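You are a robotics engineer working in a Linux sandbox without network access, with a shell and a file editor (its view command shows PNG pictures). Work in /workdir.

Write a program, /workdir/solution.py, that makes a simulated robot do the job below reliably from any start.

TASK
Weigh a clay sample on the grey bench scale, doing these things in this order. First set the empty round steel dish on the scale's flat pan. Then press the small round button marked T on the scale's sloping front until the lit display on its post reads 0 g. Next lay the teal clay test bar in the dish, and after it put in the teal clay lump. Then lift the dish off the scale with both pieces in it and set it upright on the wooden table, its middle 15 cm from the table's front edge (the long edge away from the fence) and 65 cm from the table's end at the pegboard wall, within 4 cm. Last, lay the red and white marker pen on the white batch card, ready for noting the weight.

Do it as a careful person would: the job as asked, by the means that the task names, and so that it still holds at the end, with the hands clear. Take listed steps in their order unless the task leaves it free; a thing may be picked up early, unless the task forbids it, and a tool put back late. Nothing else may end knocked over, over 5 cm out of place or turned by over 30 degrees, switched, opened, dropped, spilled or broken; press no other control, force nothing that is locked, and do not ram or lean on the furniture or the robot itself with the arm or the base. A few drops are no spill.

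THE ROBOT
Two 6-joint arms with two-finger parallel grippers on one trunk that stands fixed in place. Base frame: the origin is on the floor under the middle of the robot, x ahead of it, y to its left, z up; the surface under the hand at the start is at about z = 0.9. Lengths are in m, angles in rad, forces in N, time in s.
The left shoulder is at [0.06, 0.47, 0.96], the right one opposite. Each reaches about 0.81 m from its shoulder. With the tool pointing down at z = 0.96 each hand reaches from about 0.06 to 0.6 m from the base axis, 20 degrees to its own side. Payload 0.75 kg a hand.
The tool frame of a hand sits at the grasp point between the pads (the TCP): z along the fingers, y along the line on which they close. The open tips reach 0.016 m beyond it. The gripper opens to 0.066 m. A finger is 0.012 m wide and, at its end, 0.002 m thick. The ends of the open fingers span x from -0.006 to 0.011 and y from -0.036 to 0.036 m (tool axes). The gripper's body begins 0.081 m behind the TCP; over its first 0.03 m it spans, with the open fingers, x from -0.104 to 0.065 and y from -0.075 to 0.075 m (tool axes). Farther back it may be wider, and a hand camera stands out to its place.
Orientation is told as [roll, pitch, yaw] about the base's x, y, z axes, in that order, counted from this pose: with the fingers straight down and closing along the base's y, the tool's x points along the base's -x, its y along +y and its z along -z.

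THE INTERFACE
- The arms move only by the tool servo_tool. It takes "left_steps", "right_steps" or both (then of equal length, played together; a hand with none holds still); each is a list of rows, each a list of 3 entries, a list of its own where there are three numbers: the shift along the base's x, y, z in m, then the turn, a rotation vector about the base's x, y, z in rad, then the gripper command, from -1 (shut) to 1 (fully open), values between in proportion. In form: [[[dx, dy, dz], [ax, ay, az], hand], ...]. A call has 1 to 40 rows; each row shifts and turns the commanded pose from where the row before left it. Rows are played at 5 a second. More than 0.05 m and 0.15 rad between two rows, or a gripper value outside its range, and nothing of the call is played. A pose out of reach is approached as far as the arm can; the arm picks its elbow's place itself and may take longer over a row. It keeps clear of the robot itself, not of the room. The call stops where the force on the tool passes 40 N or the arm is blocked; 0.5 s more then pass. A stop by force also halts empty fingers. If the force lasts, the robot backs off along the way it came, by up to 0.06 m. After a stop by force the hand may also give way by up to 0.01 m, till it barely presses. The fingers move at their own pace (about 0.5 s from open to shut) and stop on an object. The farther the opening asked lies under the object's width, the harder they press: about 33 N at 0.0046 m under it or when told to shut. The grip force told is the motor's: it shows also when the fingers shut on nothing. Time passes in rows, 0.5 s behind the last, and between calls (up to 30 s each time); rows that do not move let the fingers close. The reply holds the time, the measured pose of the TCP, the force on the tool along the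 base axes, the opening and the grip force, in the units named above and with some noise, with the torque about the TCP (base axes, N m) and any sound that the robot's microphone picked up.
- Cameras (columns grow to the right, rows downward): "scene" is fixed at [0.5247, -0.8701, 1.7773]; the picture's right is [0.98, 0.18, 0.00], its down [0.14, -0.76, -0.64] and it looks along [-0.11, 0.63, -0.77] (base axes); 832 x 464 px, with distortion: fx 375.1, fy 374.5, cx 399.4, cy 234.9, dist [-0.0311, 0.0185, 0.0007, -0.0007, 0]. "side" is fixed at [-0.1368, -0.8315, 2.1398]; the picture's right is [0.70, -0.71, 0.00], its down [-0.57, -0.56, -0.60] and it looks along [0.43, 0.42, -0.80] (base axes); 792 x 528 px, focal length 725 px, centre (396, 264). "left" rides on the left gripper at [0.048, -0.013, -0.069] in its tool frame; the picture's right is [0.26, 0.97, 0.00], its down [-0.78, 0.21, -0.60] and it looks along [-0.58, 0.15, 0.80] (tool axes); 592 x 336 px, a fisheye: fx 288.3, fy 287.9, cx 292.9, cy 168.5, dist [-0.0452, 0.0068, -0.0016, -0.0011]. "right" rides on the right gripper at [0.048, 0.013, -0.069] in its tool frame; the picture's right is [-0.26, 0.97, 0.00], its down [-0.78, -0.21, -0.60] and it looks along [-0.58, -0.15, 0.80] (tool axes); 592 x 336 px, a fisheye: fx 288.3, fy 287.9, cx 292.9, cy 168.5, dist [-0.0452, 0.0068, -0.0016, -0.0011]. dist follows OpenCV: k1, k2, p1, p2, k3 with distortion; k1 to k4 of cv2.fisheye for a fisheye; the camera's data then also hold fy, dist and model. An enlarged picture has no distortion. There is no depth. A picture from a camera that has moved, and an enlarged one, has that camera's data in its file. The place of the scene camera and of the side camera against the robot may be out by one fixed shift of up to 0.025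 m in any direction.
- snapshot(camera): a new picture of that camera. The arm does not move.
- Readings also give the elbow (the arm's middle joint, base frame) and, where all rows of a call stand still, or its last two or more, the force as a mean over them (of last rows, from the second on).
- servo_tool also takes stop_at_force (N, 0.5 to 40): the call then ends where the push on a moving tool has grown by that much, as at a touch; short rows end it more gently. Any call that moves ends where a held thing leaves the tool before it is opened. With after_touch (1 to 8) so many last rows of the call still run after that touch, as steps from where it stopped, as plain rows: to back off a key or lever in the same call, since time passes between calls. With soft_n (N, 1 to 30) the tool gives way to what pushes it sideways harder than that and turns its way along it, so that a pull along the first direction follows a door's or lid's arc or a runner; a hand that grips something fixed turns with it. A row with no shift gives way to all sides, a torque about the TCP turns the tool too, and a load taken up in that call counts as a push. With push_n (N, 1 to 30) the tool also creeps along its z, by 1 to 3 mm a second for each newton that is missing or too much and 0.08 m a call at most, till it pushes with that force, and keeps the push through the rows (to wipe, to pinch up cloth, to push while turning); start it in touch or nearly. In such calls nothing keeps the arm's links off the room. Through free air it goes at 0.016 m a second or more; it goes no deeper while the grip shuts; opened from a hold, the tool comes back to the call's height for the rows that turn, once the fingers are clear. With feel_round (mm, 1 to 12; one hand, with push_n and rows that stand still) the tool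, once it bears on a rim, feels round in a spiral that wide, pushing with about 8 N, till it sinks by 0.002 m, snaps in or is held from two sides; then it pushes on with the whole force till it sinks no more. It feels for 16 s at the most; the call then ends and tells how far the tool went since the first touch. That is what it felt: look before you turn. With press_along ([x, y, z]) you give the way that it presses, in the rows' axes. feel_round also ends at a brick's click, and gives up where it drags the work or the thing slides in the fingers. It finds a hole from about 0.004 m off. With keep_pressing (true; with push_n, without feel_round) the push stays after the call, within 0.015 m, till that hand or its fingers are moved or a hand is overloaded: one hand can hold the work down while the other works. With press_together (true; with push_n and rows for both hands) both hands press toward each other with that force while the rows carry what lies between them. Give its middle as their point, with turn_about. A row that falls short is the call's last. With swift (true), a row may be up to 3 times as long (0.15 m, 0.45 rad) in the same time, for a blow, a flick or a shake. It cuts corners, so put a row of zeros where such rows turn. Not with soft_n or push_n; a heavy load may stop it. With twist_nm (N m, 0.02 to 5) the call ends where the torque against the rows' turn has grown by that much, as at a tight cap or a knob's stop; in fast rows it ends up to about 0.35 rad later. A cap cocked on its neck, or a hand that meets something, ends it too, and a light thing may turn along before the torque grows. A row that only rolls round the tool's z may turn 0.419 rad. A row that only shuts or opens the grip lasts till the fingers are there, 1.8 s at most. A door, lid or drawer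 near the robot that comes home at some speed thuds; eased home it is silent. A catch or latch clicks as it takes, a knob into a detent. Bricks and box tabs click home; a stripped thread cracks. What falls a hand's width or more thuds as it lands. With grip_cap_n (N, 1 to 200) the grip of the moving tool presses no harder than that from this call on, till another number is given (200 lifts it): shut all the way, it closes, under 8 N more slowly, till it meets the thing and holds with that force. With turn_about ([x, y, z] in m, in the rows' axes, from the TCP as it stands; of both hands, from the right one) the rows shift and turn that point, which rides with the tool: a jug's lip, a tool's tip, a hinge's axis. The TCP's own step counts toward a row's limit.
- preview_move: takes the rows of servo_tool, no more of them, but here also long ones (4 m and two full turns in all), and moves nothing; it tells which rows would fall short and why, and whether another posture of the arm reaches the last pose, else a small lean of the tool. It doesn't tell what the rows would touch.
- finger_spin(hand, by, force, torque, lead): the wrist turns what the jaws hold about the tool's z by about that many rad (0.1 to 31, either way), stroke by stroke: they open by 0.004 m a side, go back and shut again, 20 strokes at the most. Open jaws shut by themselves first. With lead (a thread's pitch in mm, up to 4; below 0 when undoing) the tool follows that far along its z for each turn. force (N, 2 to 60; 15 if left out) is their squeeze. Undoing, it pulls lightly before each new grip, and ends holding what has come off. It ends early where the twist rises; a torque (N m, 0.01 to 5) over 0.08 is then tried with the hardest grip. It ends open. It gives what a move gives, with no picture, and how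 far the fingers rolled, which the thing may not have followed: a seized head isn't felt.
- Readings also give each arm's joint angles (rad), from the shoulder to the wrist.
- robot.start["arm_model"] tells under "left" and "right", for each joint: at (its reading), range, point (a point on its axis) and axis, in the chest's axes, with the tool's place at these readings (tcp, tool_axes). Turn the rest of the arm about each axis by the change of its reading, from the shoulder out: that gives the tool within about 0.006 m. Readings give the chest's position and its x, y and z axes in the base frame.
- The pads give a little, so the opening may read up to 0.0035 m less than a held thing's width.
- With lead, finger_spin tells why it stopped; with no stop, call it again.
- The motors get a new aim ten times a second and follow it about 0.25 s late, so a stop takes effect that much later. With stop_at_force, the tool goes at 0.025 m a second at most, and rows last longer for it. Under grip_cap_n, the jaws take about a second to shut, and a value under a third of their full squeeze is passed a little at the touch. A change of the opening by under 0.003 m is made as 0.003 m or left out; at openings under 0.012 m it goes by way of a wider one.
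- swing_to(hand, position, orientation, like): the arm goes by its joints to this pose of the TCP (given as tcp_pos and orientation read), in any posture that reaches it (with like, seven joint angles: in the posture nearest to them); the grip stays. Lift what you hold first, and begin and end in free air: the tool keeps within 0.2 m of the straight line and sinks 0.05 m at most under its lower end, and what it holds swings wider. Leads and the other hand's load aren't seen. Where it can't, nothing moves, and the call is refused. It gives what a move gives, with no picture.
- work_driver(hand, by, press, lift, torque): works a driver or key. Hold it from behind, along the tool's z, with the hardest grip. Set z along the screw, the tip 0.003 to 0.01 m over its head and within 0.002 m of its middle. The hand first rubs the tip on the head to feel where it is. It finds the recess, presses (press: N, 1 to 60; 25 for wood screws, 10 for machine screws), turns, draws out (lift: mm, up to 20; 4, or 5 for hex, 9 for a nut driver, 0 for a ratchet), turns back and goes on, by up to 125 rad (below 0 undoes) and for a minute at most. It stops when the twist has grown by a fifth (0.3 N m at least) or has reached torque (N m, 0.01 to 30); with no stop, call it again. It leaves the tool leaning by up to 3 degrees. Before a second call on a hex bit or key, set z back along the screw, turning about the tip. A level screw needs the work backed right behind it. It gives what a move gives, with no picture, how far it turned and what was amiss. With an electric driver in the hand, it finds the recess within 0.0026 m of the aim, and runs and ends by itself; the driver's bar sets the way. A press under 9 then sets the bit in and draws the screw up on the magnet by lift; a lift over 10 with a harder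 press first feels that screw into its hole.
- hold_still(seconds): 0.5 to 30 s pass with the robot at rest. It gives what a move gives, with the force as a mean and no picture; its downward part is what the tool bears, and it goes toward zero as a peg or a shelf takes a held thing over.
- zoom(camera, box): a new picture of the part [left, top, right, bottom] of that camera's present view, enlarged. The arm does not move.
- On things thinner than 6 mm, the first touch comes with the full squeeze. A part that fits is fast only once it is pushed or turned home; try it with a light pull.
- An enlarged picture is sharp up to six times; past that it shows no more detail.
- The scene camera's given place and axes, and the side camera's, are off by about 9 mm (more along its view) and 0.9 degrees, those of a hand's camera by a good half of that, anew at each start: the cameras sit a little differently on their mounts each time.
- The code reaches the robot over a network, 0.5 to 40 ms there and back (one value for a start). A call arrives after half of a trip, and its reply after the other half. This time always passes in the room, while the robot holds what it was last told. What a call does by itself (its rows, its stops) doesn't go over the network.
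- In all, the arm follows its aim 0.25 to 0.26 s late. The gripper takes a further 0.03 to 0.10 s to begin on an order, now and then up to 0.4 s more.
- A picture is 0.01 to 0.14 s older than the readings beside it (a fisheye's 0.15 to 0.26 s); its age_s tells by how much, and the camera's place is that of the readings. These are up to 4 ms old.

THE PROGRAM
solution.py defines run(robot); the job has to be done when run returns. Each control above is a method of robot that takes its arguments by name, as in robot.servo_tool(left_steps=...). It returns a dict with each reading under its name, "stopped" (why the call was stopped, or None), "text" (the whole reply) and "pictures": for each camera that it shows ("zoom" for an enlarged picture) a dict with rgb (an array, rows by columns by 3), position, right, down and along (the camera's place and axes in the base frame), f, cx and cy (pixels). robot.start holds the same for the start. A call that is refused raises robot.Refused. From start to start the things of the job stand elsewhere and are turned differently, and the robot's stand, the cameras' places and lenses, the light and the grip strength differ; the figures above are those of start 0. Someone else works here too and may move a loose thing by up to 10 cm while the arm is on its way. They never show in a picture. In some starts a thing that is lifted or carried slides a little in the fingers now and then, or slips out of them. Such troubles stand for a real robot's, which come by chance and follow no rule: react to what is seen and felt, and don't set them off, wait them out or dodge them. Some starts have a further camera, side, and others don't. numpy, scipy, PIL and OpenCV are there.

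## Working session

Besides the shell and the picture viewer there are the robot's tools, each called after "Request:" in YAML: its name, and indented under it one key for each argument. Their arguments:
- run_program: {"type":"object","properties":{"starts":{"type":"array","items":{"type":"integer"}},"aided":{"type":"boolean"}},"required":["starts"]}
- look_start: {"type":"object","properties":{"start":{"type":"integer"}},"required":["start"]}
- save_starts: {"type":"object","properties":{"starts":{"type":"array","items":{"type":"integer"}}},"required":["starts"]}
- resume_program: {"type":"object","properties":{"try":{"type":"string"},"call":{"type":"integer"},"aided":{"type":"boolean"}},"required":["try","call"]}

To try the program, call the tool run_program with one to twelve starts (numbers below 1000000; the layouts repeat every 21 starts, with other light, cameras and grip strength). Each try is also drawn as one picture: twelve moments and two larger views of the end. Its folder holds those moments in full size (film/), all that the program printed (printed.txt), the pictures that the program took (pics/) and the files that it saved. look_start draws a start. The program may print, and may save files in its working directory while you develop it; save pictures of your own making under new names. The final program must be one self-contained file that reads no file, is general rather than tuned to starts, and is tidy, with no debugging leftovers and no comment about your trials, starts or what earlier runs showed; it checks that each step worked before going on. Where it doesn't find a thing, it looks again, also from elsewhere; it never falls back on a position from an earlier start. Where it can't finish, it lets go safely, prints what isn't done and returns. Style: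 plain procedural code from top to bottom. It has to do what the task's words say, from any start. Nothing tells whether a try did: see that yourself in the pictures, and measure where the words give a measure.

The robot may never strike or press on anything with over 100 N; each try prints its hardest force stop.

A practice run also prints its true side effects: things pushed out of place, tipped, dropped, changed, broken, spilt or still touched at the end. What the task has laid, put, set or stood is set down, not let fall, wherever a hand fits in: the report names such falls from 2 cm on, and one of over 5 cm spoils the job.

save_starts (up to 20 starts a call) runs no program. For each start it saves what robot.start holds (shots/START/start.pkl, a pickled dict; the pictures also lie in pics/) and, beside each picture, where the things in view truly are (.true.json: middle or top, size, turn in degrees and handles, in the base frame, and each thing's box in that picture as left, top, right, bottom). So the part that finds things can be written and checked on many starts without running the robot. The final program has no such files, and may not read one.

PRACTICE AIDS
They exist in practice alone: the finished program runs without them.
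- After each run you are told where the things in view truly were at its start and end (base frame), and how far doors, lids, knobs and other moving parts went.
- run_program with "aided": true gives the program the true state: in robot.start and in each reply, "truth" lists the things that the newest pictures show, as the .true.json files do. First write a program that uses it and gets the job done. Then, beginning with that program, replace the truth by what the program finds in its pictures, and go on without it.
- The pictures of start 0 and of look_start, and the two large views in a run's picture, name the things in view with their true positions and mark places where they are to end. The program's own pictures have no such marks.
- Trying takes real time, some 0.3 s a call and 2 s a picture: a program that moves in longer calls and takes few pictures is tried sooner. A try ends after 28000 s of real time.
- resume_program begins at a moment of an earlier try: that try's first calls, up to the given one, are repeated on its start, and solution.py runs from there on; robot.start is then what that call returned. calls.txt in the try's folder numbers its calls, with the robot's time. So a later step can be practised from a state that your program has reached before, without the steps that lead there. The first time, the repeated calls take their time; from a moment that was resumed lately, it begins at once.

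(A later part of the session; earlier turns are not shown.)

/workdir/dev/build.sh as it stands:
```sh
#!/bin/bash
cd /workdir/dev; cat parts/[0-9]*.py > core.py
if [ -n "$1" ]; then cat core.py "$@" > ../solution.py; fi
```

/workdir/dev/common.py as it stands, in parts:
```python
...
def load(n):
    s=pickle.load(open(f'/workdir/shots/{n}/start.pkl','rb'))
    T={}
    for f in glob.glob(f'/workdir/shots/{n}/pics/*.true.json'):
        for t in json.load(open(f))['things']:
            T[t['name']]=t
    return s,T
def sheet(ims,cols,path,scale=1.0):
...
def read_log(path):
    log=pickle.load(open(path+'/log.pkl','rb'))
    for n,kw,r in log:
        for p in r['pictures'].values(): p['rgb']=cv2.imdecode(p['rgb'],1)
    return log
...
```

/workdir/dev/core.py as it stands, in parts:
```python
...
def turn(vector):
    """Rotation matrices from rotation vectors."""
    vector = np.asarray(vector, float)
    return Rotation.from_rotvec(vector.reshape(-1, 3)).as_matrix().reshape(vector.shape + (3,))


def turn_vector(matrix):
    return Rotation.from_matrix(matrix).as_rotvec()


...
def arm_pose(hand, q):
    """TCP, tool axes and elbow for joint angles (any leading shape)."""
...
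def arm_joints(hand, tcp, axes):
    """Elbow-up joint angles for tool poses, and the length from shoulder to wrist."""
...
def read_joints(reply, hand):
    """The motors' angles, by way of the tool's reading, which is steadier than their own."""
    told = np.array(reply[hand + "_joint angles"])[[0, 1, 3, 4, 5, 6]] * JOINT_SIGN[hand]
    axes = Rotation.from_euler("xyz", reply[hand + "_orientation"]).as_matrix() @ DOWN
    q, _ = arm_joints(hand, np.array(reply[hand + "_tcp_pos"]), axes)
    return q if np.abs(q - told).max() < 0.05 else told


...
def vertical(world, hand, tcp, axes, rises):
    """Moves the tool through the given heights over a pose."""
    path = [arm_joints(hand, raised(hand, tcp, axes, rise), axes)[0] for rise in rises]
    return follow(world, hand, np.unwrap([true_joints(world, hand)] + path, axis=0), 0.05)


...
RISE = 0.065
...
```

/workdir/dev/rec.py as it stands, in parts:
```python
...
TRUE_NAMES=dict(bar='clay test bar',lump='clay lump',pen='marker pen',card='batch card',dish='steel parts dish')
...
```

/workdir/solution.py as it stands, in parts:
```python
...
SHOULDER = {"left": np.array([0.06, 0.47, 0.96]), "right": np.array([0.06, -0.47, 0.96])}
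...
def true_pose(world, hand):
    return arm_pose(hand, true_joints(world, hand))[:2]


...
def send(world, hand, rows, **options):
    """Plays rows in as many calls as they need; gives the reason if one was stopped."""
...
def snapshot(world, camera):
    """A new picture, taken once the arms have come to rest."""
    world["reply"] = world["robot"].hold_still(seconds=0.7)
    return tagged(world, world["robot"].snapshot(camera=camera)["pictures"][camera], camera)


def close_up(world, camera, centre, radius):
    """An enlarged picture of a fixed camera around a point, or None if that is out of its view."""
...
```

```bash
cd /workdir/dev; export OMP_NUM_THREADS=1; cat > t50.py <<'E'
from common import *
import core as C, sys
from scipy.spatial.transform import Rotation
def jac(h,q):
    t,a,_=C.arm_pose(h,q); return np.array([np.r_[(C.arm_pose(h,q+d)[0]-t)/1e-5,C.turn_vector(C.arm_pose(h,q+d)[1]@a.T)/1e-5] for d in 1e-5*np.eye(6)])
def track(path):
    log=pickle.load(open(path+'/log.pkl','rb')); out=[]
    cmd={h:list(C.arm_pose(h,C.read_joints(log[0][2],h))[:2]) for h in C.SHOULDER}; last=log[0][2]
    for i,(n,kw,r) in enumerate(log):
        if 'left_joint angles' not in r: continue
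        for h in C.SHOULDER:
            rows=kw.get(h+'_steps'); q=C.read_joints(r,h); prev=C.arm_joints(h,*cmd[h])[0]
            if rows:
                for s,t,g in rows: cmd[h]=[cmd[h][0]+s,C.turn(t)@cmd[h][1]]
                if r.get('stopped'): cmd[h]=list(C.arm_pose(h,q)[:2])
            qc,st=C.arm_joints(h,*cmd[h])
            out.append(dict(i=i,kind=n,h=h,moved=bool(rows),q=q,qc=qc,dq=q-C.read_joints(last,h),dqc=qc-prev,st=st,tau=jac(h,q)@np.r_[r[h+'_force'],r[h+'_ft_torque']],width=r[h+'_width'],stopped=r.get('stopped'),grip=r[h+'_gripper_force'],t=r['t'],text=r))
        last=r
    return out
if __name__=='__main__':
    np.set_printoptions(precision=1,suppress=True,linewidth=220)
    o=track(sys.argv[1]); a,b=int(sys.argv[2]),int(sys.argv[3]); h=sys.argv[4]
    for x in o:
        if x['h']==h and a<=x['i']<=b and (x['moved'] or x['kind']=='hold_still'):
            print('%3d %s'%(x['i'],x['kind'][:4]),'st %.3f'%x['st'],'e',' '.join('%6.1f'%v for v in (x['qc']-x['q'])*1e3),' dq',' '.join('%7.1f'%v for v in x['dq']*1e3),' tau',' '.join('%5.2f'%v for v in x['tau']),'w %.3f'%x['width'],'S' if x['stopped'] else '')
E
python t50.py ../runs/012_start8 0 84 left; python t50.py ../runs/012_start8 109 183 right
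```

```text
  2 serv st 0.511 e   -3.2    4.1  -10.6   -0.0   -2.5    0.0  dq  -756.6   274.3  -236.1    -0.0   -40.2    -2.6  tau  0.32  1.36  4.82  0.31  3.00  0.01 w 0.066 
  3 hold st 0.511 e   -2.3    3.7   -9.1   -0.0   -1.6   -1.1  dq    -0.9     0.4    -1.5     0.0    -0.9     1.1  tau  0.31  0.83  4.11  0.25  2.80  0.01 w 0.066 
  5 serv st 0.540 e    8.6   -4.3   -1.9   -9.3   -5.4   -4.0  dq   364.4   342.2  -202.0    15.3    39.1 -1309.9  tau  0.05  2.07  5.74 -0.02  3.00  0.01 w 0.066 
  6 hold st 0.540 e    8.3   -3.9   -1.6  -10.7   -4.6   -2.4  dq     0.3    -0.3    -0.3     1.4    -0.8    -1.6  tau -0.11  1.42  4.85 -0.04  2.70  0.03 w 0.066 
  8 serv st 0.547 e    5.0   -2.9  -11.8  -14.0  -11.7   12.7  dq   146.4   174.1   -46.4   -22.9  -903.8    85.4  tau -0.35  1.75  5.37 -0.12  4.08 -0.04 w 0.066 
  9 hold st 0.547 e    5.1   -3.4  -11.4  -14.3   -7.4   11.9  dq    -0.1     0.4    -0.4     0.3    -4.3     0.8  tau -0.64  0.93  3.41 -0.20  2.74 -0.02 w 0.066 
 11 serv st 0.537 e   -1.6  -38.6    3.9    6.8    0.4    3.1  dq   195.7  -110.6    63.7  -434.7   623.6  2598.2  tau  1.82 -0.69 -5.25 -0.27 -4.59 -0.06 w 0.066 
 12 hold st 0.537 e   -1.6  -37.8    2.7    6.8    0.8    2.9  dq    -0.0    -0.8     1.2     0.0    -0.4     0.2  tau  1.18  0.14 -4.24 -0.24 -4.13 -0.02 w 0.066 
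 14 serv st 0.564 e   -0.7    5.9  -26.9   -2.5    7.0   -0.9  dq  -338.5   113.4  -183.1   478.4  -155.5 -1373.2  tau  0.81  2.36  6.50  0.11  5.27  0.00 w 0.066 
 15 hold st 0.564 e   -0.2    4.9  -23.8   -1.1    6.8    1.4  dq    -0.5     1.0    -3.1    -1.4     0.2    -2.2  tau  0.07  2.81  6.83  0.00  5.12 -0.00 w 0.066 
 17 serv st 0.568 e   -0.7   -1.7  -15.7   12.5   -9.1   -4.0  dq   100.4   142.9   -50.1   -65.7  -556.2  1065.3  tau -0.49  2.78  6.64  0.03  5.07  0.03 w 0.066 
 18 hold st 0.568 e   -2.1   -3.4  -11.9   17.7  -11.5   -8.5  dq     1.4     1.6    -3.8    -5.2     2.4     4.5  tau -0.72  2.05  5.81 -0.01  4.59  0.05 w 0.066 
 20 serv st 0.549 e  -10.6  -41.7   14.1   15.0   -1.6    5.8  dq  -280.3  -240.6   140.3    22.1   811.5   329.9  tau  0.60 -1.26 -6.10  0.24 -5.05 -0.05 w 0.066 
 21 hold st 0.549 e  -10.7  -41.5   13.7   15.4   -3.4    5.8  dq     0.0    -0.2     0.3    -0.3     1.8    -0.0  tau -0.21 -1.13 -5.70 -0.08 -4.76 -0.00 w 0.066 
 23 serv st 0.531 e    9.0  -31.5   -2.3   -4.0   -0.8    1.6  dq    18.8  -114.3   144.9   458.4   -42.2 -2406.5  tau -2.31 -0.20 -5.04  0.06 -3.83  0.02 w 0.066 
 24 hold st 0.531 e    9.6  -29.6   -5.5   -5.6    1.2    2.9  dq    -0.6    -1.9     3.2     1.6    -2.0    -1.3  tau -2.13 -0.20 -5.05  0.17 -3.83  0.06 w 0.066 
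 26 serv st 0.436 e   11.0  -11.8    8.3   -5.5    5.9   12.8  dq   591.7  -747.8   518.1  -469.9   230.3  1020.2  tau -0.02 -0.14 -3.60 -0.04 -2.33 -0.08 w 0.066 
 28 hold st 0.436 e    7.7   -9.6    4.4   -5.5    4.5    8.5  dq    -0.0     0.7     0.2     0.0     1.1    -0.0  tau -0.30  0.33 -2.95 -0.30 -2.27 -0.08 w 0.066 
 31 hold st 0.436 e    7.6   -7.8    1.4   -5.5    4.7    8.4  dq     0.0    -0.3     0.2    -0.0     0.1     0.0  tau -0.05  0.06 -2.00 -0.10 -1.45 -0.06 w 0.066 
 34 hold st 0.436 e    7.5   -6.4   -0.3   -5.5    4.9    8.3  dq     0.0    -0.4     0.6     0.0    -0.2     0.0  tau -0.35  0.51 -1.39 -0.32 -1.36 -0.04 w 0.066 
 37 hold st 0.436 e    6.3   -5.7    1.0   -3.4    1.9    7.9  dq     0.0     0.1    -0.4    -0.0     0.3    -0.0  tau -0.02  0.53 -0.49 -0.01 -0.84 -0.05 w 0.066 
 40 hold st 0.436 e    6.2   -5.3    1.5   -3.4    1.1    7.8  dq     0.0     0.1    -0.4    -0.0     0.3    -0.0  tau  0.17  0.23 -0.63  0.17 -0.71 -0.07 w 0.066 
 43 hold st 0.436 e    6.7   -4.8    1.5   -3.4    0.6    8.3  dq     0.0     0.0     0.0     0.0     0.0     0.0  tau  0.18  0.19 -0.54  0.17 -0.54 -0.06 w 0.066 
 46 hold st 0.436 e    6.7   -4.6    1.7   -3.4    0.1    8.3  dq     0.0     0.0     0.0     0.0     0.0     0.0  tau -0.07  0.38 -0.38 -0.05 -0.62 -0.02 w 0.066 
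 49 hold st 0.436 e    6.6   -2.8   -0.2   -3.4    2.3    8.2  dq     0.0     0.1    -0.4    -0.0     0.3    -0.0  tau  0.02 -0.04 -0.52  0.00 -0.27 -0.03 w 0.066 
 52 hold st 0.436 e    6.6   -2.6    0.0   -3.4    1.8    8.2  dq     0.0     0.1    -0.4    -0.0     0.3    -0.0  tau -0.11  0.25 -0.33 -0.15 -0.42 -0.03 w 0.066 
 54 hold st 0.436 e    6.6   -2.3   -0.2   -3.4    1.7    8.2  dq     0.0    -0.3     0.2    -0.0     0.1     0.0  tau  0.02  0.23 -0.42 -0.03 -0.43 -0.01 w 0.066 
 56 serv st 0.436 e    1.6   -0.7    1.1    2.0    0.6    6.0  dq     5.0    -1.7    -1.3    -5.4     1.1     2.1  tau -0.33  0.06  0.26 -0.28 -0.22 -0.09 w 0.030 
 57 serv st 0.439 e   -6.9    3.1   -8.3   11.6   -8.4  -11.7  dq  -355.2   683.0    -7.5  -556.4  -978.3  1401.0  tau -0.44 -1.36  0.20 -0.00  1.02  0.06 w 0.030 
 58 hold st 0.439 e   -6.4    2.1   -7.3   11.4   -8.1  -11.1  dq    -0.6     1.0    -1.0     0.2    -0.3    -0.6  tau -0.50 -1.48 -0.14 -0.14  0.89  0.03 w 0.030 
 60 serv st 0.433 e   -5.9    1.4   -2.0   12.7   -5.0   -7.2  dq    -8.3    28.3    22.2   -21.1   -59.5    26.4  tau  0.54 -2.66 -2.67 -0.34 -0.41  0.07 w 0.030 
 61 serv st 0.432 e   -6.0   -0.3    0.0   15.5   -2.7   -7.9  dq     0.5     1.1     3.1    -1.9     0.9     5.3  tau  0.68 -2.76 -2.72 -0.52 -0.91 -0.06 w 0.030 
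 62 serv st 0.420 e   -3.2    3.8   -2.9    6.1   -4.5    0.3  dq    -2.8    39.2    60.6   -48.3   -76.0    77.0  tau  0.86 -2.96 -2.97 -0.40 -0.49  0.03 w 0.030 
 63 serv st 0.417 e   -4.0    9.7   -1.9   20.6   -8.7  -15.5  dq     3.6    17.1    13.3   -50.3   -24.1    60.1  tau  0.25 -4.89 -4.07 -0.78 -0.38  0.08 w 0.030 
 64 serv st 0.417 e   -1.4   16.8   -2.9   28.7   -6.7  -21.9  dq    -3.4    -1.0     1.8     6.5    -5.8    -9.6  tau -0.41 -5.22 -2.63 -0.74  0.61  0.07 w 0.030 
 65 serv st 0.417 e    1.4   23.9   -3.8   36.4   -2.2  -26.7  dq    -0.3     0.0    -0.2     0.4    -2.6    -1.4  tau -1.04 -7.11 -4.41 -1.18  0.39  0.10 w 0.030 
 66 serv st 0.417 e   -7.3   25.4   -0.4   32.7    5.0  -30.9  dq     8.7    -1.6    -3.4     3.7    -7.2     4.2  tau  0.85 -7.20 -4.49 -0.69 -0.89  0.23 w 0.006 
 67 serv st 0.439 e   -7.8  -34.9  -27.5   18.4   10.2  -18.1  dq    -5.4   -21.6   -76.0   128.9   165.2  -182.1  tau  0.28  5.60  4.11  1.00  0.11 -0.04 w 0.003 
 68 serv st 0.447 e   -5.0  -42.8  -19.4    7.1   -4.8   -2.6  dq    -3.4   -41.4   -48.8     5.3    18.2   -12.7  tau  0.69  4.97  2.99  0.98  0.05  0.01 w 0.003 
 69 serv st 0.468 e   -4.5  -43.5  -18.3    8.8   -1.1   -0.7  dq    -0.6   -24.5  -103.3    47.3   104.5   -85.1  tau -0.01  5.89  4.29  0.80  0.30 -0.13 w 0.003 
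 70 serv st 0.604 e   -4.3   19.8  -77.7   11.6   36.6   -1.0  dq  -579.5   482.9 -1178.4   261.9   470.2  -572.2  tau -0.84  5.07  6.61  0.02  6.17 -0.07 w 0.003 
 71 serv st 0.593 e    0.8   -4.1  -17.4    4.9    1.6   10.3  dq     0.4   -15.7   206.0   -16.8  -151.4    39.3  tau  0.13 -1.00 -1.06 -0.14 -0.48 -0.14 w 0.003 
 72 serv st 0.586 e    3.5  -22.3  -14.2    1.2    2.2    8.5  dq     2.3    -6.7   105.3   -10.1   -79.5    32.0  tau  0.98 -1.31 -3.79 -0.14 -3.28 -0.11 w 0.003 
 73 serv st 0.586 e    3.5  -36.4  -14.9    1.4    1.1    8.4  dq     2.6     1.3    -6.2    -3.5     6.2    -2.7  tau -1.11  6.34  6.46  0.40  3.62 -0.03 w 0.003 
 74 serv st 0.587 e    1.8  -48.6  -15.5    4.0    3.6    6.1  dq     1.8    -1.3    -1.0    -2.4    -3.0     2.4  tau  2.10 -0.37 -5.46  0.02 -5.81 -0.11 w 0.003 
 75 serv st 0.587 e    0.2  -56.0  -20.1    8.0    6.6    4.2  dq    -0.2    -4.6     3.3    -1.3    -0.2    -0.5  tau -0.09  5.16  1.52  0.24 -1.35 -0.12 w 0.003 
 76 serv st 0.568 e   -2.3  -55.6   -6.4    5.3   -4.3    5.1  dq     1.0   -56.0   187.2   -13.6  -135.7    49.6  tau  2.05  0.76 -5.78 -0.01 -5.72 -0.13 w 0.003 
 77 serv st 0.569 e   -1.5  -41.7  -15.8    3.5    2.5    3.5  dq    -3.4    -1.8     1.8     0.2    -8.1     0.3  tau  1.11  0.24 -4.44 -0.26 -4.12 -0.13 w 0.003 
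 78 serv st 0.571 e   -0.4  -27.2  -29.5    2.6   10.4    0.6  dq    -0.3     0.1    -1.4    -0.3     3.3    -0.3  tau  0.67  2.28  0.48  0.27 -0.43 -0.07 w 0.003 
 79 serv st 0.572 e    1.0  -12.5  -39.5    7.1   18.5   -0.3  dq    -0.2     0.3    -5.0    -5.3     0.7    -2.3  tau -1.27  5.55  7.58  0.32  4.74 -0.09 w 0.003 
 80 serv st 0.572 e    1.2  -13.6  -30.0    7.1   17.4    0.7  dq    -0.2     1.1    -9.4     0.0     1.1    -1.0  tau -1.19  3.99  5.67  0.44  3.51  0.04 w 0.026 
 81 serv st 0.603 e    1.0   11.2  -44.5   11.6   23.7  -15.2  dq     0.2   107.8  -451.3    26.1   311.3   -89.6  tau -2.57  3.27  5.55 -0.43  5.73  0.00 w 0.026 
 82 serv st 0.600 e   -0.2   -1.4  -22.5   10.7   11.5  -10.8  dq     0.9   -14.5    63.7     6.3   -28.7    -9.9  tau  0.66 -3.67 -3.91 -0.20 -2.76  0.02 w 0.026 
 83 hold st 0.600 e   -0.4   -0.3  -25.9   10.9   13.7  -11.6  dq     0.2    -1.0     3.4    -0.2    -2.2     0.8  tau -0.01 -2.75 -3.06 -0.33 -2.20  0.05 w 0.026 
110 serv st 0.574 e   -5.3    5.1  -15.1   21.2    3.2  -15.7  dq    -0.1     1.5    -4.1    -0.4     1.1     1.6  tau -0.88  0.87  3.71  0.41  3.15  0.03 w 0.050 
111 serv st 0.599 e   -4.0    6.2  -21.0   18.2   12.7  -15.0  dq    -1.4   116.3  -342.5    93.3   186.9  -152.2  tau -2.39  1.32  4.00 -0.22  4.55 -0.03 w 0.050 
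112 serv st 0.523 e    7.9  -45.6   20.2   -7.5  -28.4   -0.9  dq  -783.2     9.0   716.5   994.4   447.1 -2873.0  tau -1.55  0.34 -4.82  0.27 -4.59 -0.00 w 0.050 
113 serv st 0.500 e   11.7  -43.5   18.2   -4.7  -36.8   -0.4  dq     3.1   -32.6   141.2    10.7  -140.3   -66.4  tau -2.45 -0.47 -5.23  0.17 -3.78  0.02 w 0.050 
114 hold st 0.500 e   11.5  -42.0   14.8   -4.9  -35.1    0.4  dq     0.2    -1.5     3.4     0.2    -1.7    -0.7  tau -2.37  0.71 -4.38 -0.03 -3.64  0.02 w 0.050 
116 serv st 0.492 e   12.8  -27.5   19.0   -6.5  -40.7    2.0  dq     0.2    -0.9    42.9    10.6   -63.2   -16.9  tau -1.15 -0.64 -3.26  0.37 -1.96  0.01 w 0.050 
117 serv st 0.492 e   13.0  -12.0   13.8  -10.8  -35.4    6.3  dq     0.6     0.4     6.9     2.8    -9.4    -2.8  tau -0.35 -0.09  0.11 -0.01  0.11  0.04 w 0.050 
118 serv st 0.493 e   12.6   -3.2    9.1  -13.0  -30.6   11.2  dq     0.5     6.9    -1.0    -2.2     0.8    -0.6  tau  0.35 -0.48  2.00 -0.21  1.59 -0.02 w 0.050 
119 serv st 0.494 e   12.6    1.0    4.4  -13.0  -27.5   14.1  dq    -0.3     4.9    -0.2    -2.3     1.8     2.1  tau  0.66 -0.22  2.16 -0.15  1.63  0.00 w 0.050 
120 serv st 0.483 e   12.0   -0.9   14.1   -6.1  -38.2    7.3  dq     0.6    38.1    48.8    10.7   -71.0   -37.6  tau -0.65 -2.73 -2.21  0.20 -0.15 -0.03 w 0.050 
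121 serv st 0.478 e   11.4   -0.8   11.2   -5.5  -36.9   -0.4  dq    -0.1    11.9    32.7    13.2   -41.4   -17.6  tau -0.24 -2.82 -2.09  0.36 -0.01 -0.04 w 0.050 
122 serv st 0.478 e   12.8   -1.5    8.8  -11.5  -33.3    6.7  dq    -1.3     0.7     2.3     6.0    -3.6    -7.1  tau  0.09 -2.94 -1.58  0.35  0.31 -0.07 w 0.030 
123 serv st 0.501 e   13.0  -49.3    1.9   -9.9  -29.1    8.7  dq     0.4   -14.5  -125.2   -41.9   168.6    90.7  tau -0.30  4.53  2.28 -0.74 -0.72  0.00 w 0.030 
124 serv st 0.504 e   14.3  -50.3    6.6  -10.4  -35.2   12.1  dq    -0.6   -41.0   -19.4     3.3    10.4     1.3  tau -0.95  3.24 -0.27 -0.55 -1.72 -0.03 w 0.030 
125 serv st 0.438 e   20.4  -36.3   21.0  -15.6  -30.9    9.7  dq     3.2  -625.0   331.5   -16.2   229.9   128.8  tau -1.69  0.76 -3.38  0.05 -3.12 -0.06 w 0.030 
126 serv st 0.541 e   13.4   -4.3    6.0  -17.5  -19.3    4.5  dq   554.1   230.8  -575.2  -124.3   145.0   568.9  tau  0.78  1.91  5.26 -0.44  3.30 -0.07 w 0.030 
127 serv st 0.596 e    5.5   -7.1    3.5  -11.1  -22.9   -4.9  dq   -15.8   673.2  -576.7    16.3   -65.2   -29.1  tau  1.88  3.66  6.20 -0.29  5.96  0.02 w 0.030 
128 hold st 0.596 e    5.7  -11.2   11.5  -11.9  -27.2   -4.3  dq    -0.2     4.1    -7.9     0.8     4.3    -0.6  tau  1.98  3.44  5.64 -0.20  5.41  0.01 w 0.030 
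130 serv st 0.567 e   -6.4  -41.8    7.1   30.9  -11.5  -15.3  dq   -35.5  -258.9   366.7    83.4  -360.6  2756.7  tau -1.93  0.50 -4.70  0.03 -4.93 -0.04 w 0.030 
131 hold st 0.567 e   -6.7  -40.3    5.3   32.1  -10.3  -17.2  dq     0.3    -1.5     1.7    -1.2    -1.1     2.0  tau -1.55  0.74 -4.10  0.06 -4.44 -0.04 w 0.030 
133 serv st 0.593 e   -6.8    4.1   -8.8   31.1   -4.6  -17.1  dq     0.1    54.5  -293.0   -19.0   181.5    93.7  tau  1.85  3.98  6.51 -0.26  5.73 -0.02 w 0.030 
134 serv st 0.604 e   10.8  -30.3   50.2  -22.1  -41.9  -20.6  dq    31.0   325.0  -325.8   -59.9   332.8 -2802.9  tau  0.41  1.37  2.26 -0.05  2.85  0.07 w 0.030 
135 hold st 0.604 e   10.7  -32.4   54.3  -22.2  -43.7  -21.4  dq     0.1     2.1    -4.0     0.1     1.8     0.9  tau  0.21  1.16  1.93 -0.08  2.49  0.02 w 0.030 
137 serv st 0.591 e   12.4  -51.2    7.9  -17.8  -23.7    1.5  dq     0.5  -103.7   343.8    -2.7  -225.2   -88.3  tau -2.28 -1.37 -6.11 -0.15 -6.74  0.03 w 0.030 
138 serv st 0.593 e   12.5  -53.4    0.8  -19.8  -20.5    6.4  dq     2.1   -26.4   -18.1     2.0     7.8     9.8  tau -0.57  5.21  2.34 -0.90 -0.59 -0.02 w 0.030 
139 serv st 0.592 e    9.7  -57.8   22.2  -18.4  -32.0    1.6  dq     2.6    -5.2   -15.1    -2.3     9.0     7.5  tau -2.54 -1.74 -6.15 -0.01 -6.75 -0.04 w 0.030 
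140 serv st 0.591 e    6.4  -51.4   11.2  -15.7  -22.3   -3.5  dq     0.2   -13.1    36.7    -0.6   -23.1    -0.2  tau -2.24 -1.24 -6.15 -0.02 -6.84  0.01 w 0.030 
141 serv st 0.573 e    7.3  -39.0   -6.4  -14.1  -11.6    2.8  dq    -4.2   -66.9   236.8     7.2  -160.6   -68.8  tau -1.77 -0.36 -5.88  0.04 -5.76 -0.02 w 0.030 
142 serv st 0.574 e    8.4  -19.9   -4.4  -14.5  -20.0    4.4  dq    -0.2    -2.4   -18.3     0.9    14.8     0.7  tau  1.40  4.33  5.21 -0.42  2.95 -0.02 w 0.030 
143 serv st 0.577 e    9.0   -3.6   -1.3  -15.1  -22.4    8.2  dq     0.6     9.5   -36.8    -1.6    21.3     7.9  tau  1.99  3.37  6.68 -0.41  5.21 -0.07 w 0.030 
144 serv st 0.577 e    9.2   -4.6    0.1  -18.1  -18.7    7.2  dq    -0.3     1.0    -1.5     3.0    -3.8     1.1  tau -0.38 -3.37 -3.15  0.34 -1.33  0.03 w 0.039 
145 serv st 0.598 e    9.8  -28.7   -2.4  -19.4   -8.5    3.1  dq    -0.3    57.3  -285.1    -2.1   229.6    89.2  tau -0.90  0.60 -1.31 -0.21 -2.39 -0.06 w 0.039 
146 serv st 0.598 e   10.9  -50.5   27.5  -20.2  -29.5   -5.4  dq    -0.6    -1.1   -34.8     0.8    30.9     8.9  tau -0.58  0.77 -1.47 -0.09 -2.78 -0.03 w 0.039 
147 hold st 0.598 e   10.7  -51.1   29.9  -20.2  -31.1   -6.2  dq     0.1     0.7    -2.4     0.0     1.5     0.7  tau -1.28  0.94 -1.45 -0.36 -2.89 -0.00 w 0.039 
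149 serv st 0.598 e    9.9  -47.8   24.5  -18.3  -27.7   -6.0  dq     0.8    -3.4     5.3    -1.9    -3.4    -0.2  tau -1.80 -1.67 -4.42 -0.05 -5.05 -0.02 w 0.066 
150 serv st 0.563 e   11.3  -41.9   25.2  -20.5  -26.7   -7.6  dq     1.2  -414.1   436.3     0.3   -29.1    -5.4  tau -1.73 -1.64 -5.87  0.34 -4.78  0.02 w 0.066 
151 serv st 0.502 e    7.4   17.4   -1.7   -3.1    1.8    3.9  dq  -426.3    18.5   457.3   -82.7   403.1  1284.3  tau -0.06 -1.49 -0.98  0.14 -0.01 -0.02 w 0.066 
152 serv st 0.569 e    5.3   29.5  -46.9    5.2   21.9    9.7  dq    -7.8   452.9  -449.1    34.1    23.9    38.4  tau  1.44  1.18  4.79 -0.34  3.41  0.05 w 0.066 
153 hold st 0.569 e    5.3   26.5  -40.8    4.6   19.1    8.6  dq     0.0     3.0    -6.0     0.6     2.9     1.1  tau  1.34  1.29  4.57 -0.33  3.08 -0.00 w 0.066 
155 serv st 0.566 e    9.8   23.1  -24.7    0.2    7.2   -0.6  dq     3.3    14.3    14.0     4.9   -41.6    -0.3  tau -0.05 -1.42 -0.11 -0.03  1.07  0.08 w 0.066 
156 serv st 0.565 e   10.7   18.3  -23.9   -3.5    8.9   -5.0  dq     3.7     1.9    14.8    -0.2   -13.7    -4.5  tau -0.53 -1.80 -1.78  0.28 -0.16  0.02 w 0.066 
157 serv st 0.564 e    9.1   14.8  -28.5   -4.0   16.6   -7.3  dq     2.5    -1.4     5.7    -3.2    -6.1    -2.1  tau  0.14 -0.53 -0.31  0.23  0.00 -0.02 w 0.066 
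158 serv st 0.565 e    7.4   11.1  -32.8   -4.5   20.7   -4.0  dq     0.1     0.2    -0.6     0.0     3.8    -5.6  tau  0.51  0.34  1.14  0.01  0.49  0.02 w 0.066 
159 serv st 0.556 e    7.1   22.8  -19.0   -5.1    4.4    0.1  dq    -1.5     2.5    60.2   -13.2   -71.6   -32.1  tau  0.34 -2.25 -1.30  0.64  0.52 -0.02 w 0.066 
160 serv st 0.553 e    7.9   28.4  -31.1   -6.4   14.0    2.2  dq    -1.1    19.7    42.1    -2.0   -54.1    -7.3  tau -0.14 -3.77 -2.85  0.55  0.12  0.01 w 0.066 
161 serv st 0.553 e    8.9   27.6  -30.7   -2.2   10.2   -1.1  dq    -1.1     0.7    -0.3    -4.2     3.7     3.4  tau -0.43 -3.64 -1.80  0.21  0.85  0.04 w 0.036 
162 serv st 0.571 e   10.2   -4.4  -32.0    0.0   14.7    3.5  dq     0.6    -0.1  -161.1    27.5   180.3    56.3  tau  0.17  2.07  2.70 -0.65  0.92  0.05 w 0.036 
163 serv st 0.572 e   10.1  -25.7  -31.4   -0.8   14.9    3.7  dq     1.4    -8.8    -5.7     2.7     6.1     5.4  tau -0.21  3.28  0.94 -0.60 -1.49  0.01 w 0.036 
164 serv st 0.572 e    9.9  -22.2  -27.6   -2.3   12.4    0.9  dq     0.2   -24.6    -3.7     0.7     2.9     3.2  tau -1.31  0.48 -4.22  0.00 -4.00  0.09 w 0.036 
165 serv st 0.508 e   12.4  -23.0   -3.3   -7.4   -0.7   -3.8  dq    -0.2  -417.3   454.2    -4.3   -45.1   -14.2  tau -1.08  1.17 -3.87  0.37 -2.82  0.01 w 0.036 
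166 serv st 0.551 e    8.6  -15.4   29.5  -15.6  -53.0   13.7  dq   560.4     1.4  -327.6  -677.2  -457.4 -2541.7  tau -1.72  1.94  5.43  0.29  4.21  0.02 w 0.036 
167 serv st 0.557 e    3.0  -17.5   32.9   -3.6  -50.7    9.8  dq    79.7     8.1   -50.9  -104.9   -58.5  -314.7  tau -1.72  2.22  5.66  0.58  4.38  0.02 w 0.036 
168 serv st 0.593 e    4.1  -31.9   59.0   -8.6  -62.0   22.6  dq     1.5   414.0  -432.6   -21.3   -35.8     6.7  tau -2.55  2.21  4.81  0.08  5.33 -0.01 w 0.036 
169 hold st 0.593 e    3.3  -35.7   66.1   -8.4  -65.3   23.4  dq     0.8     3.9    -7.1    -0.2     3.3    -0.8  tau -2.66  2.73  5.32  0.15  5.67 -0.00 w 0.036 
171 serv st 0.593 e   -1.6  -28.4   64.7   -9.5  -60.8   21.2  dq    -0.2     8.8    16.9    -2.2   -36.3    19.2  tau  0.38 -3.35 -2.17 -0.24 -0.54 -0.04 w 0.036 
172 serv st 0.593 e   -2.1  -26.1   55.0   -7.9  -53.0   17.2  dq    -4.4     4.1     9.9    -1.4    -3.9     1.7  tau -0.94  0.45  2.23  0.13  2.68  0.03 w 0.036 
173 serv st 0.577 e   -3.4  -29.5   49.7   -3.9  -43.9   12.9  dq     0.8   -42.7   205.1   -19.8  -142.4    80.1  tau  3.09 -4.69 -6.29 -0.31 -4.49  0.09 w 0.036 
174 serv st 0.573 e   -3.8  -23.6   48.1    2.5  -38.5   10.6  dq    -0.9   -22.0    41.2    -2.6   -25.1    11.6  tau  3.38 -6.93 -9.07 -0.68 -6.03  0.15 w 0.036 
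175 serv st 0.573 e   -3.1  -15.0   42.2    6.1  -30.2    9.9  dq    -1.1    -4.2     7.0     3.2    -4.2    -1.1  tau  0.54 -3.23 -2.79 -0.54 -1.52  0.09 w 0.036 
176 serv st 0.574 e   -2.4   -6.2   37.2    8.2  -26.2    6.8  dq    -0.0    -0.3    -0.2     1.3     3.9     2.8  tau  1.09 -5.49 -5.39 -0.95 -3.13 -0.01 w 0.036 
177 serv st 0.574 e   -1.5    1.1   35.7    9.2  -26.5    4.8  dq    -0.2     1.7    -3.5     1.1     4.2    -1.1  tau  1.55 -7.02 -6.72 -1.00 -3.54  0.07 w 0.036 
178 serv st 0.574 e    0.4    4.7   30.4    9.4  -27.1    5.4  dq    -1.9    -3.5     5.3    -0.2     0.6    -0.5  tau -0.03 -5.71 -3.78 -0.92 -1.20  0.07 w 0.044 
179 serv st 0.593 e    0.8  -56.5   52.1   -0.6  -52.5   12.5  dq    -0.4    73.8  -265.9    31.0   230.3  -117.3  tau -0.38  3.71  3.17  0.47  1.68  0.04 w 0.045 
180 serv st 0.595 e    1.0  -81.4   76.4   -5.6  -68.9   24.2  dq     0.0    -7.2   -56.1    -6.3    11.6   -17.8  tau -0.08  3.99  2.16  0.64  0.11  0.00 w 0.045 
181 serv st 0.594 e    2.2  -81.2   82.4   -9.5  -68.6   29.7  dq    -0.8   -25.4    17.1    -2.3   -15.2     6.0  tau  2.82 -1.86 -5.69  0.21 -6.85 -0.02 w 0.045 
182 hold st 0.594 e    2.0  -79.0   78.9   -9.0  -68.2   30.5  dq     0.3    -2.2     3.5    -0.5    -0.4    -0.8  tau  2.50 -1.55 -5.21  0.15 -6.35 -0.03 w 0.045 
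```

```bash
cd /workdir/dev; export OMP_NUM_THREADS=1; cat > mkexp.py <<'E'
# usage: mkexp.py run_dir call body.py  -> solution.py with the world of that run restored
import sys,pickle,base64,os
W=pickle.load(open('/workdir/runs/'+sys.argv[1]+'/worlds.pkl','rb')); call=int(sys.argv[2])
w=[x for x in W if x[0]<=call][-1][3]
log=pickle.load(open('/workdir/runs/'+sys.argv[1]+'/log.pkl','rb'))
for n,kw,r in log[:call+1]:
    for h in ('left','right'):
        if h+'_steps' in kw: w['opening'][h]=(kw[h+'_steps'][-1][2]+1)/2*0.066
open('_w.py','w').write('\nimport base64\nW0=pickle.loads(base64.b64decode(%r))\ndef restore(robot):\n    return dict(W0,robot=robot,reply=robot.start,fixed={c:None for c in W0["wood"] if c not in SHOULDER})\n'%base64.b64encode(pickle.dumps(w)).decode())
os.system('./build.sh rec.py _w.py '+sys.argv[3])
E
cat > e1.py <<'E'

def show(world,h,tag):
    p,f=true_pose(world,h); r=world['reply']
    print(tag,'tcp',np.round(p*1e3,1),'F',np.round(r[h+'_force'],1),'w %.4f'%r[h+'_width'],'t %.1f'%r['t'],r['stopped'])
def tr(world,names):
    for n in names:
        t=world['robot'].truth.get(TRUE_NAMES[n])
        if t: print('  ',n,t['centre'],t['yaw'],t.get('tilt'))
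def _run(robot):
    world=restore(robot); h='left'
    show(world,h,'start')
    snapshot(world,h); tr(world,['dish','bar','lump'])
    for c in world['fixed']:
        world['fixed'][c]=snapshot(world,c); close_up(world,c,true_pose(world,h)[0],0.13)
    for k in range(3):
        send(world,h,[[[0,0,0],[0,0,0],-1]]*8,push_n=2,press_along=[0,0,-1]); show(world,h,'push')
        if k==0: print(world['reply']['text'][:300])
        snapshot(world,h); tr(world,['dish'])
    for c in world['fixed']: close_up(world,c,true_pose(world,h)[0],0.13)
E
python mkexp.py 012_start8 204 e1.py; sed -n '200,212p' ../runs/012_start8/calls.txt | cut -c1-150
```

```text
200 388.1 s servo_tool
201 393.7 s servo_tool
202 395.1 s servo_tool
203 396.2 s servo_tool
204 397.4 s servo_tool
205 399.1 s servo_tool
206 400.2 s servo_tool
207 401.4 s servo_tool
208 402.5 s servo_tool
209 403.4 s servo_tool
210 404.4 s servo_tool
211 406.7 s servo_tool
212 407.9 s hold_still
```

Request:
resume_program:
  try: "012_start8"
  call: 204
  aided: true

```text
start 8: the program ran to its end; ended at 412 s after 19 calls; force stops 1, the hardest at 40 N; side effects: dish is still touched; dish doesn't lie flat; picture: runs/013_start8/film.png
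truly, at the start (base frame, m): steel parts dish middle [0.546, 0.269, 0.921], turned -113.0 degrees; bench scale pan top [0.51, -0.066, 1.005], turned -90.0 degrees; bench scale tare button middle [0.346, -0.126, 0.964], slid to -0.0 (shut 0.0, open 0.002); clay test bar middle [0.52, -0.296, 0.912], turned -90.0 degrees; clay lump middle [0.458, -0.293, 0.909], turned -26.0 degrees; marker pen middle [0.559, -0.429, 0.909], turned -87.0 degrees; batch card middle [0.676, -0.337, 0.901], turned 73.0 degrees; bench scale middle [0.49, -0.066, 1.11], turned -90.0 degrees
truly, at the end (base frame, m): steel parts dish middle [0.365, 0.329, 0.931], turned -155.0 degrees; bench scale pan top [0.51, -0.066, 1.005], turned -90.0 degrees; bench scale tare button middle [0.346, -0.126, 0.964], slid to -0.0 (shut 0.0, open 0.002); clay test bar middle [0.377, 0.33, 0.933], turned -113.0 degrees; clay lump middle [0.409, 0.313, 0.922], turned 145.0 degrees; side table top [0.585, 0.18, 0.9], turned -90.0 degrees; marker pen middle [0.559, -0.429, 0.909], turned -87.0 degrees; batch card middle [0.676, -0.337, 0.901], turned 73.0 degrees
truly, parts that move: bench scale tare button slides from 0 (shut) to 2 (open) mm: -0 at the start, -0 to 2 on the way, -0 at the end
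start tcp [319.6 368.5 971.6] F [-7.5  3.   3.9] w 0.0035 t 397.4 None
   dish [0.364, 0.33, 0.932] -155.0 16
   bar [0.375, 0.33, 0.934] -113.0 16
   lump [0.407, 0.314, 0.922] 146.0 27
push tcp [320.5 368.5 970. ] F [-1.6  2.4  6.1] w 0.0035 t 403.5 None
t: 403.5
left_tcp_pos: [0.3112, 0.3723, 0.9704]
left_orientation: [-0.153, 0.616, 0.871]
left_force: [-1.6, 2.4, 6.1]
left_mean force: [-3.28, 1.68, 4.27]
left_ft_torque: [0.03, 0.47, -0.29]
left_width: 0.0035
left_gripper_force: 33.5
left_joint angles: [-0.031, -0.089, 0.0, 2.119, 0.56, 1.456, 0.72
   dish [0.365, 0.329, 0.931] -155.0 15
push tcp [320.4 368.4 969.5] F [-2.6  0.7  3.4] w 0.0035 t 406.9 None
   dish [0.365, 0.329, 0.931] -155.0 15
push tcp [320.5 368.5 969.1] F [-1.9  0.9  3.2] w 0.0035 t 410.3 None
   dish [0.365, 0.329, 0.931] -155.0 15
```

```bash
cd /workdir/runs/013_start8; ls pics | grep png; cd /workdir/dev; python - <<'E'
from common import *
log=read_log('/workdir/runs/013_start8')
ims=[p['rgb'] for n,kw,r in log[1:] for k,p in r['pictures'].items() if k in('zoom','left')]
print([i.shape for i in ims])
sheet([cv2.resize(i,(640,380)) for i in ims[:3]],2,'/workdir/view/a.png')
E
```

```text
243_left.png
245_scene.png
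246_zoom.png
248_side.png
249_zoom.png
252_left.png
255_left.png
258_left.png
259_zoom.png
260_zoom.png
[(336, 592, 3), (461, 832, 3), (528, 792, 3), (336, 592, 3), (336, 592, 3), (336, 592, 3), (461, 832, 3), (528, 792, 3)]
```

View /workdir/view/a.png

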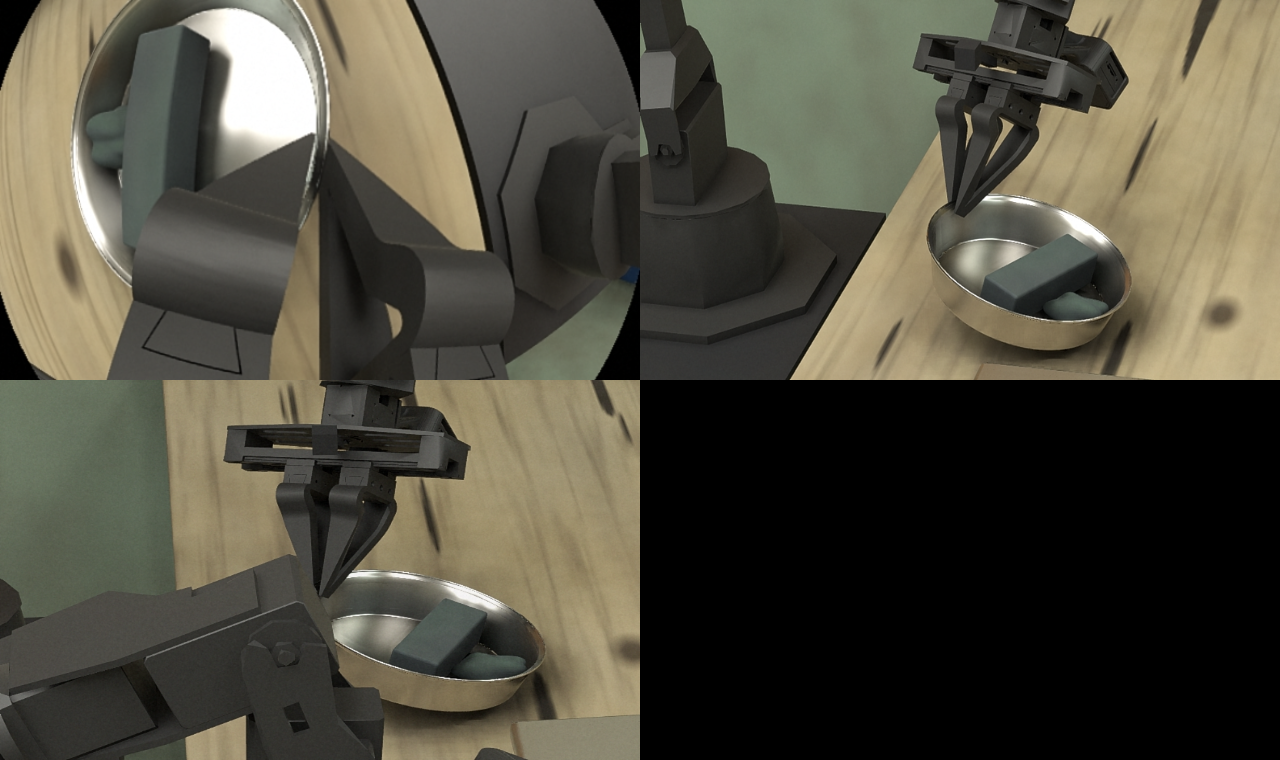

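```bash
cd /workdir/dev; export OMP_NUM_THREADS=1; cat > elib.py <<'E'

def show(world,h,tag):
    p,f=true_pose(world,h); r=world['reply']
    print(tag,'tcp',np.round(p*1e3,1),'F',np.round(r[h+'_force'],1),'w %.4f'%r[h+'_width'],'t %.1f'%r['t'],(r['stopped'] or '')[:40])
def tr(world,names,h=None):
    for n in names:
        t=world['robot'].truth.get(TRUE_NAMES[n])
        if t: print('  ',n,t['centre'],t['yaw'],t.get('tilt'),'' if h is None else 'in tool %s'%np.round((np.array(t['centre'])-true_pose(world,h)[0])@true_pose(world,h)[1]*1e3,1))
def zooms(world,point,r=0.1):
    for c in world['fixed']:
        if world['fixed'][c] is None: world['fixed'][c]=snapshot(world,c)
        close_up(world,c,point,r)
E
cat > e1b.py <<'E'
def _run(robot):
    world=restore(robot); h='left'
    def look(tag): show(world,h,tag); snapshot(world,h); tr(world,['dish'],h)
    look('start'); zooms(world,true_pose(world,h)[0])
    tcp,axes=true_pose(world,h)
    vertical(world,h,tcp,axes,[0.025,0.045,RISE]); look('lifted'); zooms(world,true_pose(world,h)[0])
    for k in range(3):
        world['reply']=robot.hold_still(seconds=8); look('wait')
    zooms(world,true_pose(world,h)[0])
E
cat elib.py e1b.py > e1.py; python mkexp.py 012_start8 197 e1.py
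```

```text
(no output)
```

Request:
resume_program:
  try: "012_start8"
  call: 197
  aided: true

```text
start 8: the program ran to its end; ended at 420 s after 24 calls; force stops 0; side effects: dish is still touched; dish doesn't lie flat; picture: runs/014_start8/film.png
truly, at the start (base frame, m): steel parts dish middle [0.546, 0.269, 0.921], turned -113.0 degrees; bench scale pan top [0.51, -0.066, 1.005], turned -90.0 degrees; bench scale tare button middle [0.346, -0.126, 0.964], slid to -0.0 (shut 0.0, open 0.002); clay test bar middle [0.52, -0.296, 0.912], turned -90.0 degrees; clay lump middle [0.458, -0.293, 0.909], turned -26.0 degrees; marker pen middle [0.559, -0.429, 0.909], turned -87.0 degrees; batch card middle [0.676, -0.337, 0.901], turned 73.0 degrees; bench scale middle [0.49, -0.066, 1.11], turned -90.0 degrees
truly, at the end (base frame, m): steel parts dish middle [0.452, -0.042, 1.041], turned -132.0 degrees; bench scale pan top [0.51, -0.066, 1.005], turned -90.0 degrees; bench scale tare button middle [0.346, -0.126, 0.964], slid to -0.0 (shut 0.0, open 0.002); clay test bar middle [0.463, -0.037, 1.042], turned -93.0 degrees; clay lump middle [0.496, -0.042, 1.025], turned 162.0 degrees; marker pen middle [0.559, -0.429, 0.909], turned -87.0 degrees; batch card middle [0.676, -0.337, 0.901], turned 73.0 degrees; bench scale middle [0.49, -0.066, 1.11], turned -90.0 degrees
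truly, parts that move: bench scale tare button slides from 0 (shut) to 2 (open) mm: -0 at the start, -0 to 2 on the way, -0 at the end
start tcp [ 399.2  -26.1 1034. ] F [-14.8  15.2  -1. ] w 0.0055 t 382.6 
   dish [0.459, -0.043, 1.027] -139.0 1 in tool [ -8.5 -60.6  13.1]
lifted tcp [ 397.6  -28.3 1096.4] F [-18.9  19.6 -14.9] w 0.0027 t 389.5 
   dish [0.451, -0.042, 1.041] -132.0 24 in tool [-36.9 -47.7  49.8]
wait tcp [ 397.8  -28.5 1096.2] F [-7.9  8.  -5.5] w 0.0027 t 399.4 
   dish [0.451, -0.042, 1.041] -132.0 23 in tool [-36.8 -47.5  49.5]
wait tcp [ 398.2  -28.8 1095.7] F [-8.1  7.9 -6.6] w 0.0027 t 409.2 
   dish [0.451, -0.042, 1.041] -132.0 23 in tool [-36.6 -47.2  48.8]
wait tcp [ 398.   -28.9 1095.2] F [-5.1  6.1 -4.1] w 0.0027 t 419.1 
   dish [0.452, -0.042, 1.041] -132.0 23 in tool [-36.8 -48.4  48.2]
```

```bash
cd /workdir/dev; cat > sh.py <<'E'
from common import *
import sys
log=read_log('/workdir/runs/'+sys.argv[1])
ims=[p['rgb'] for n,kw,r in log[1:] for k,p in r['pictures'].items() if k in sys.argv[2].split(',')]
idx=eval(sys.argv[3]) if len(sys.argv)>3 else range(len(ims))
cols=int(sys.argv[4]) if len(sys.argv)>4 else 2
w=1280//cols
print(len(ims)); sheet([cv2.resize(ims[i],(w,int(w*0.6)),interpolation=cv2.INTER_AREA) for i in idx],cols,'/workdir/view/a.png')
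E
python sh.py 014_start8 zoom "range(4)"
```

```text
6
```

View /workdir/view/a.png

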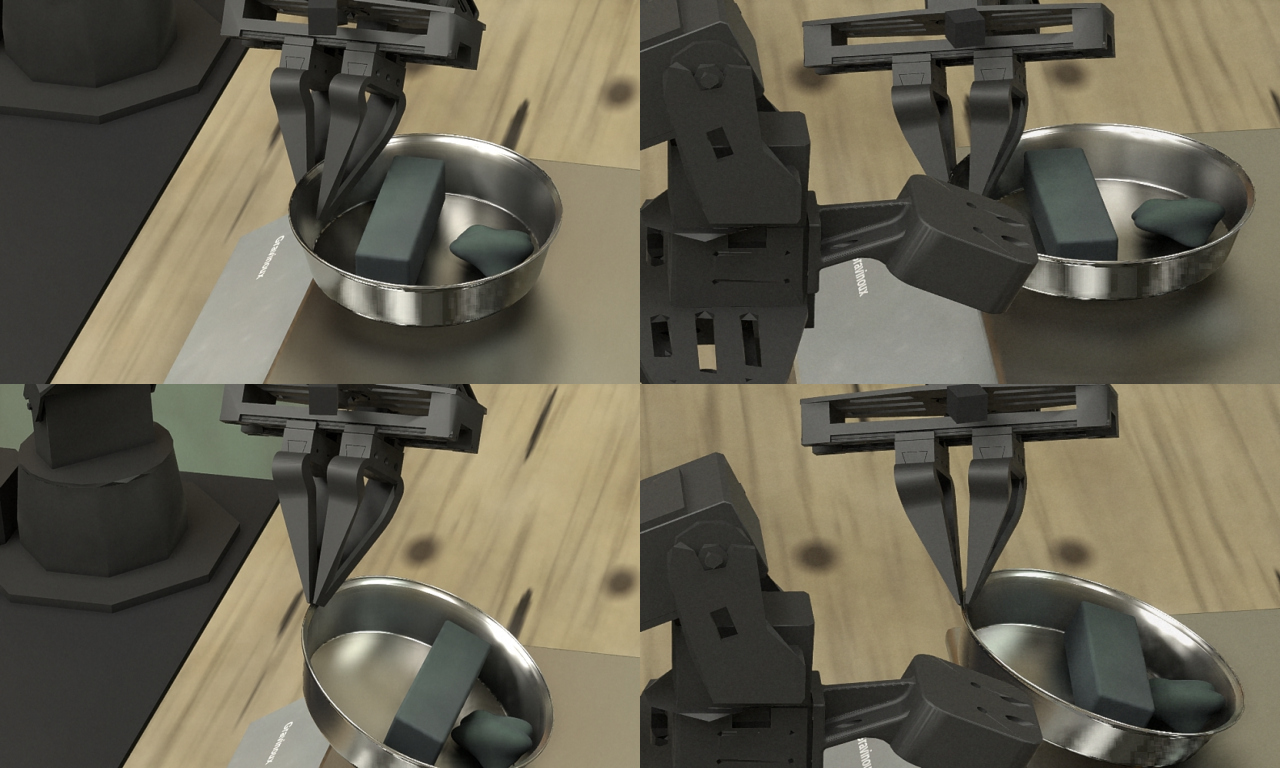

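```bash
cd /workdir/dev; export OMP_NUM_THREADS=1; cat > e1b.py <<'E'
def _run(robot):
    world=restore(robot); h='left'
    def look(tag): show(world,h,tag); snapshot(world,h); tr(world,['dish'],h)
    world['fixed']['scene']=snapshot(world,'scene')
    for k in range(12):
        send(world,h,[[[0,0,0.004],[0,0,0],-1]]*2); look('up')
        close_up(world,'scene',true_pose(world,h)[0],0.07)
E
cat elib.py e1b.py > e1.py; python mkexp.py 012_start8 197 e1.py
```

```text
(no output)
```

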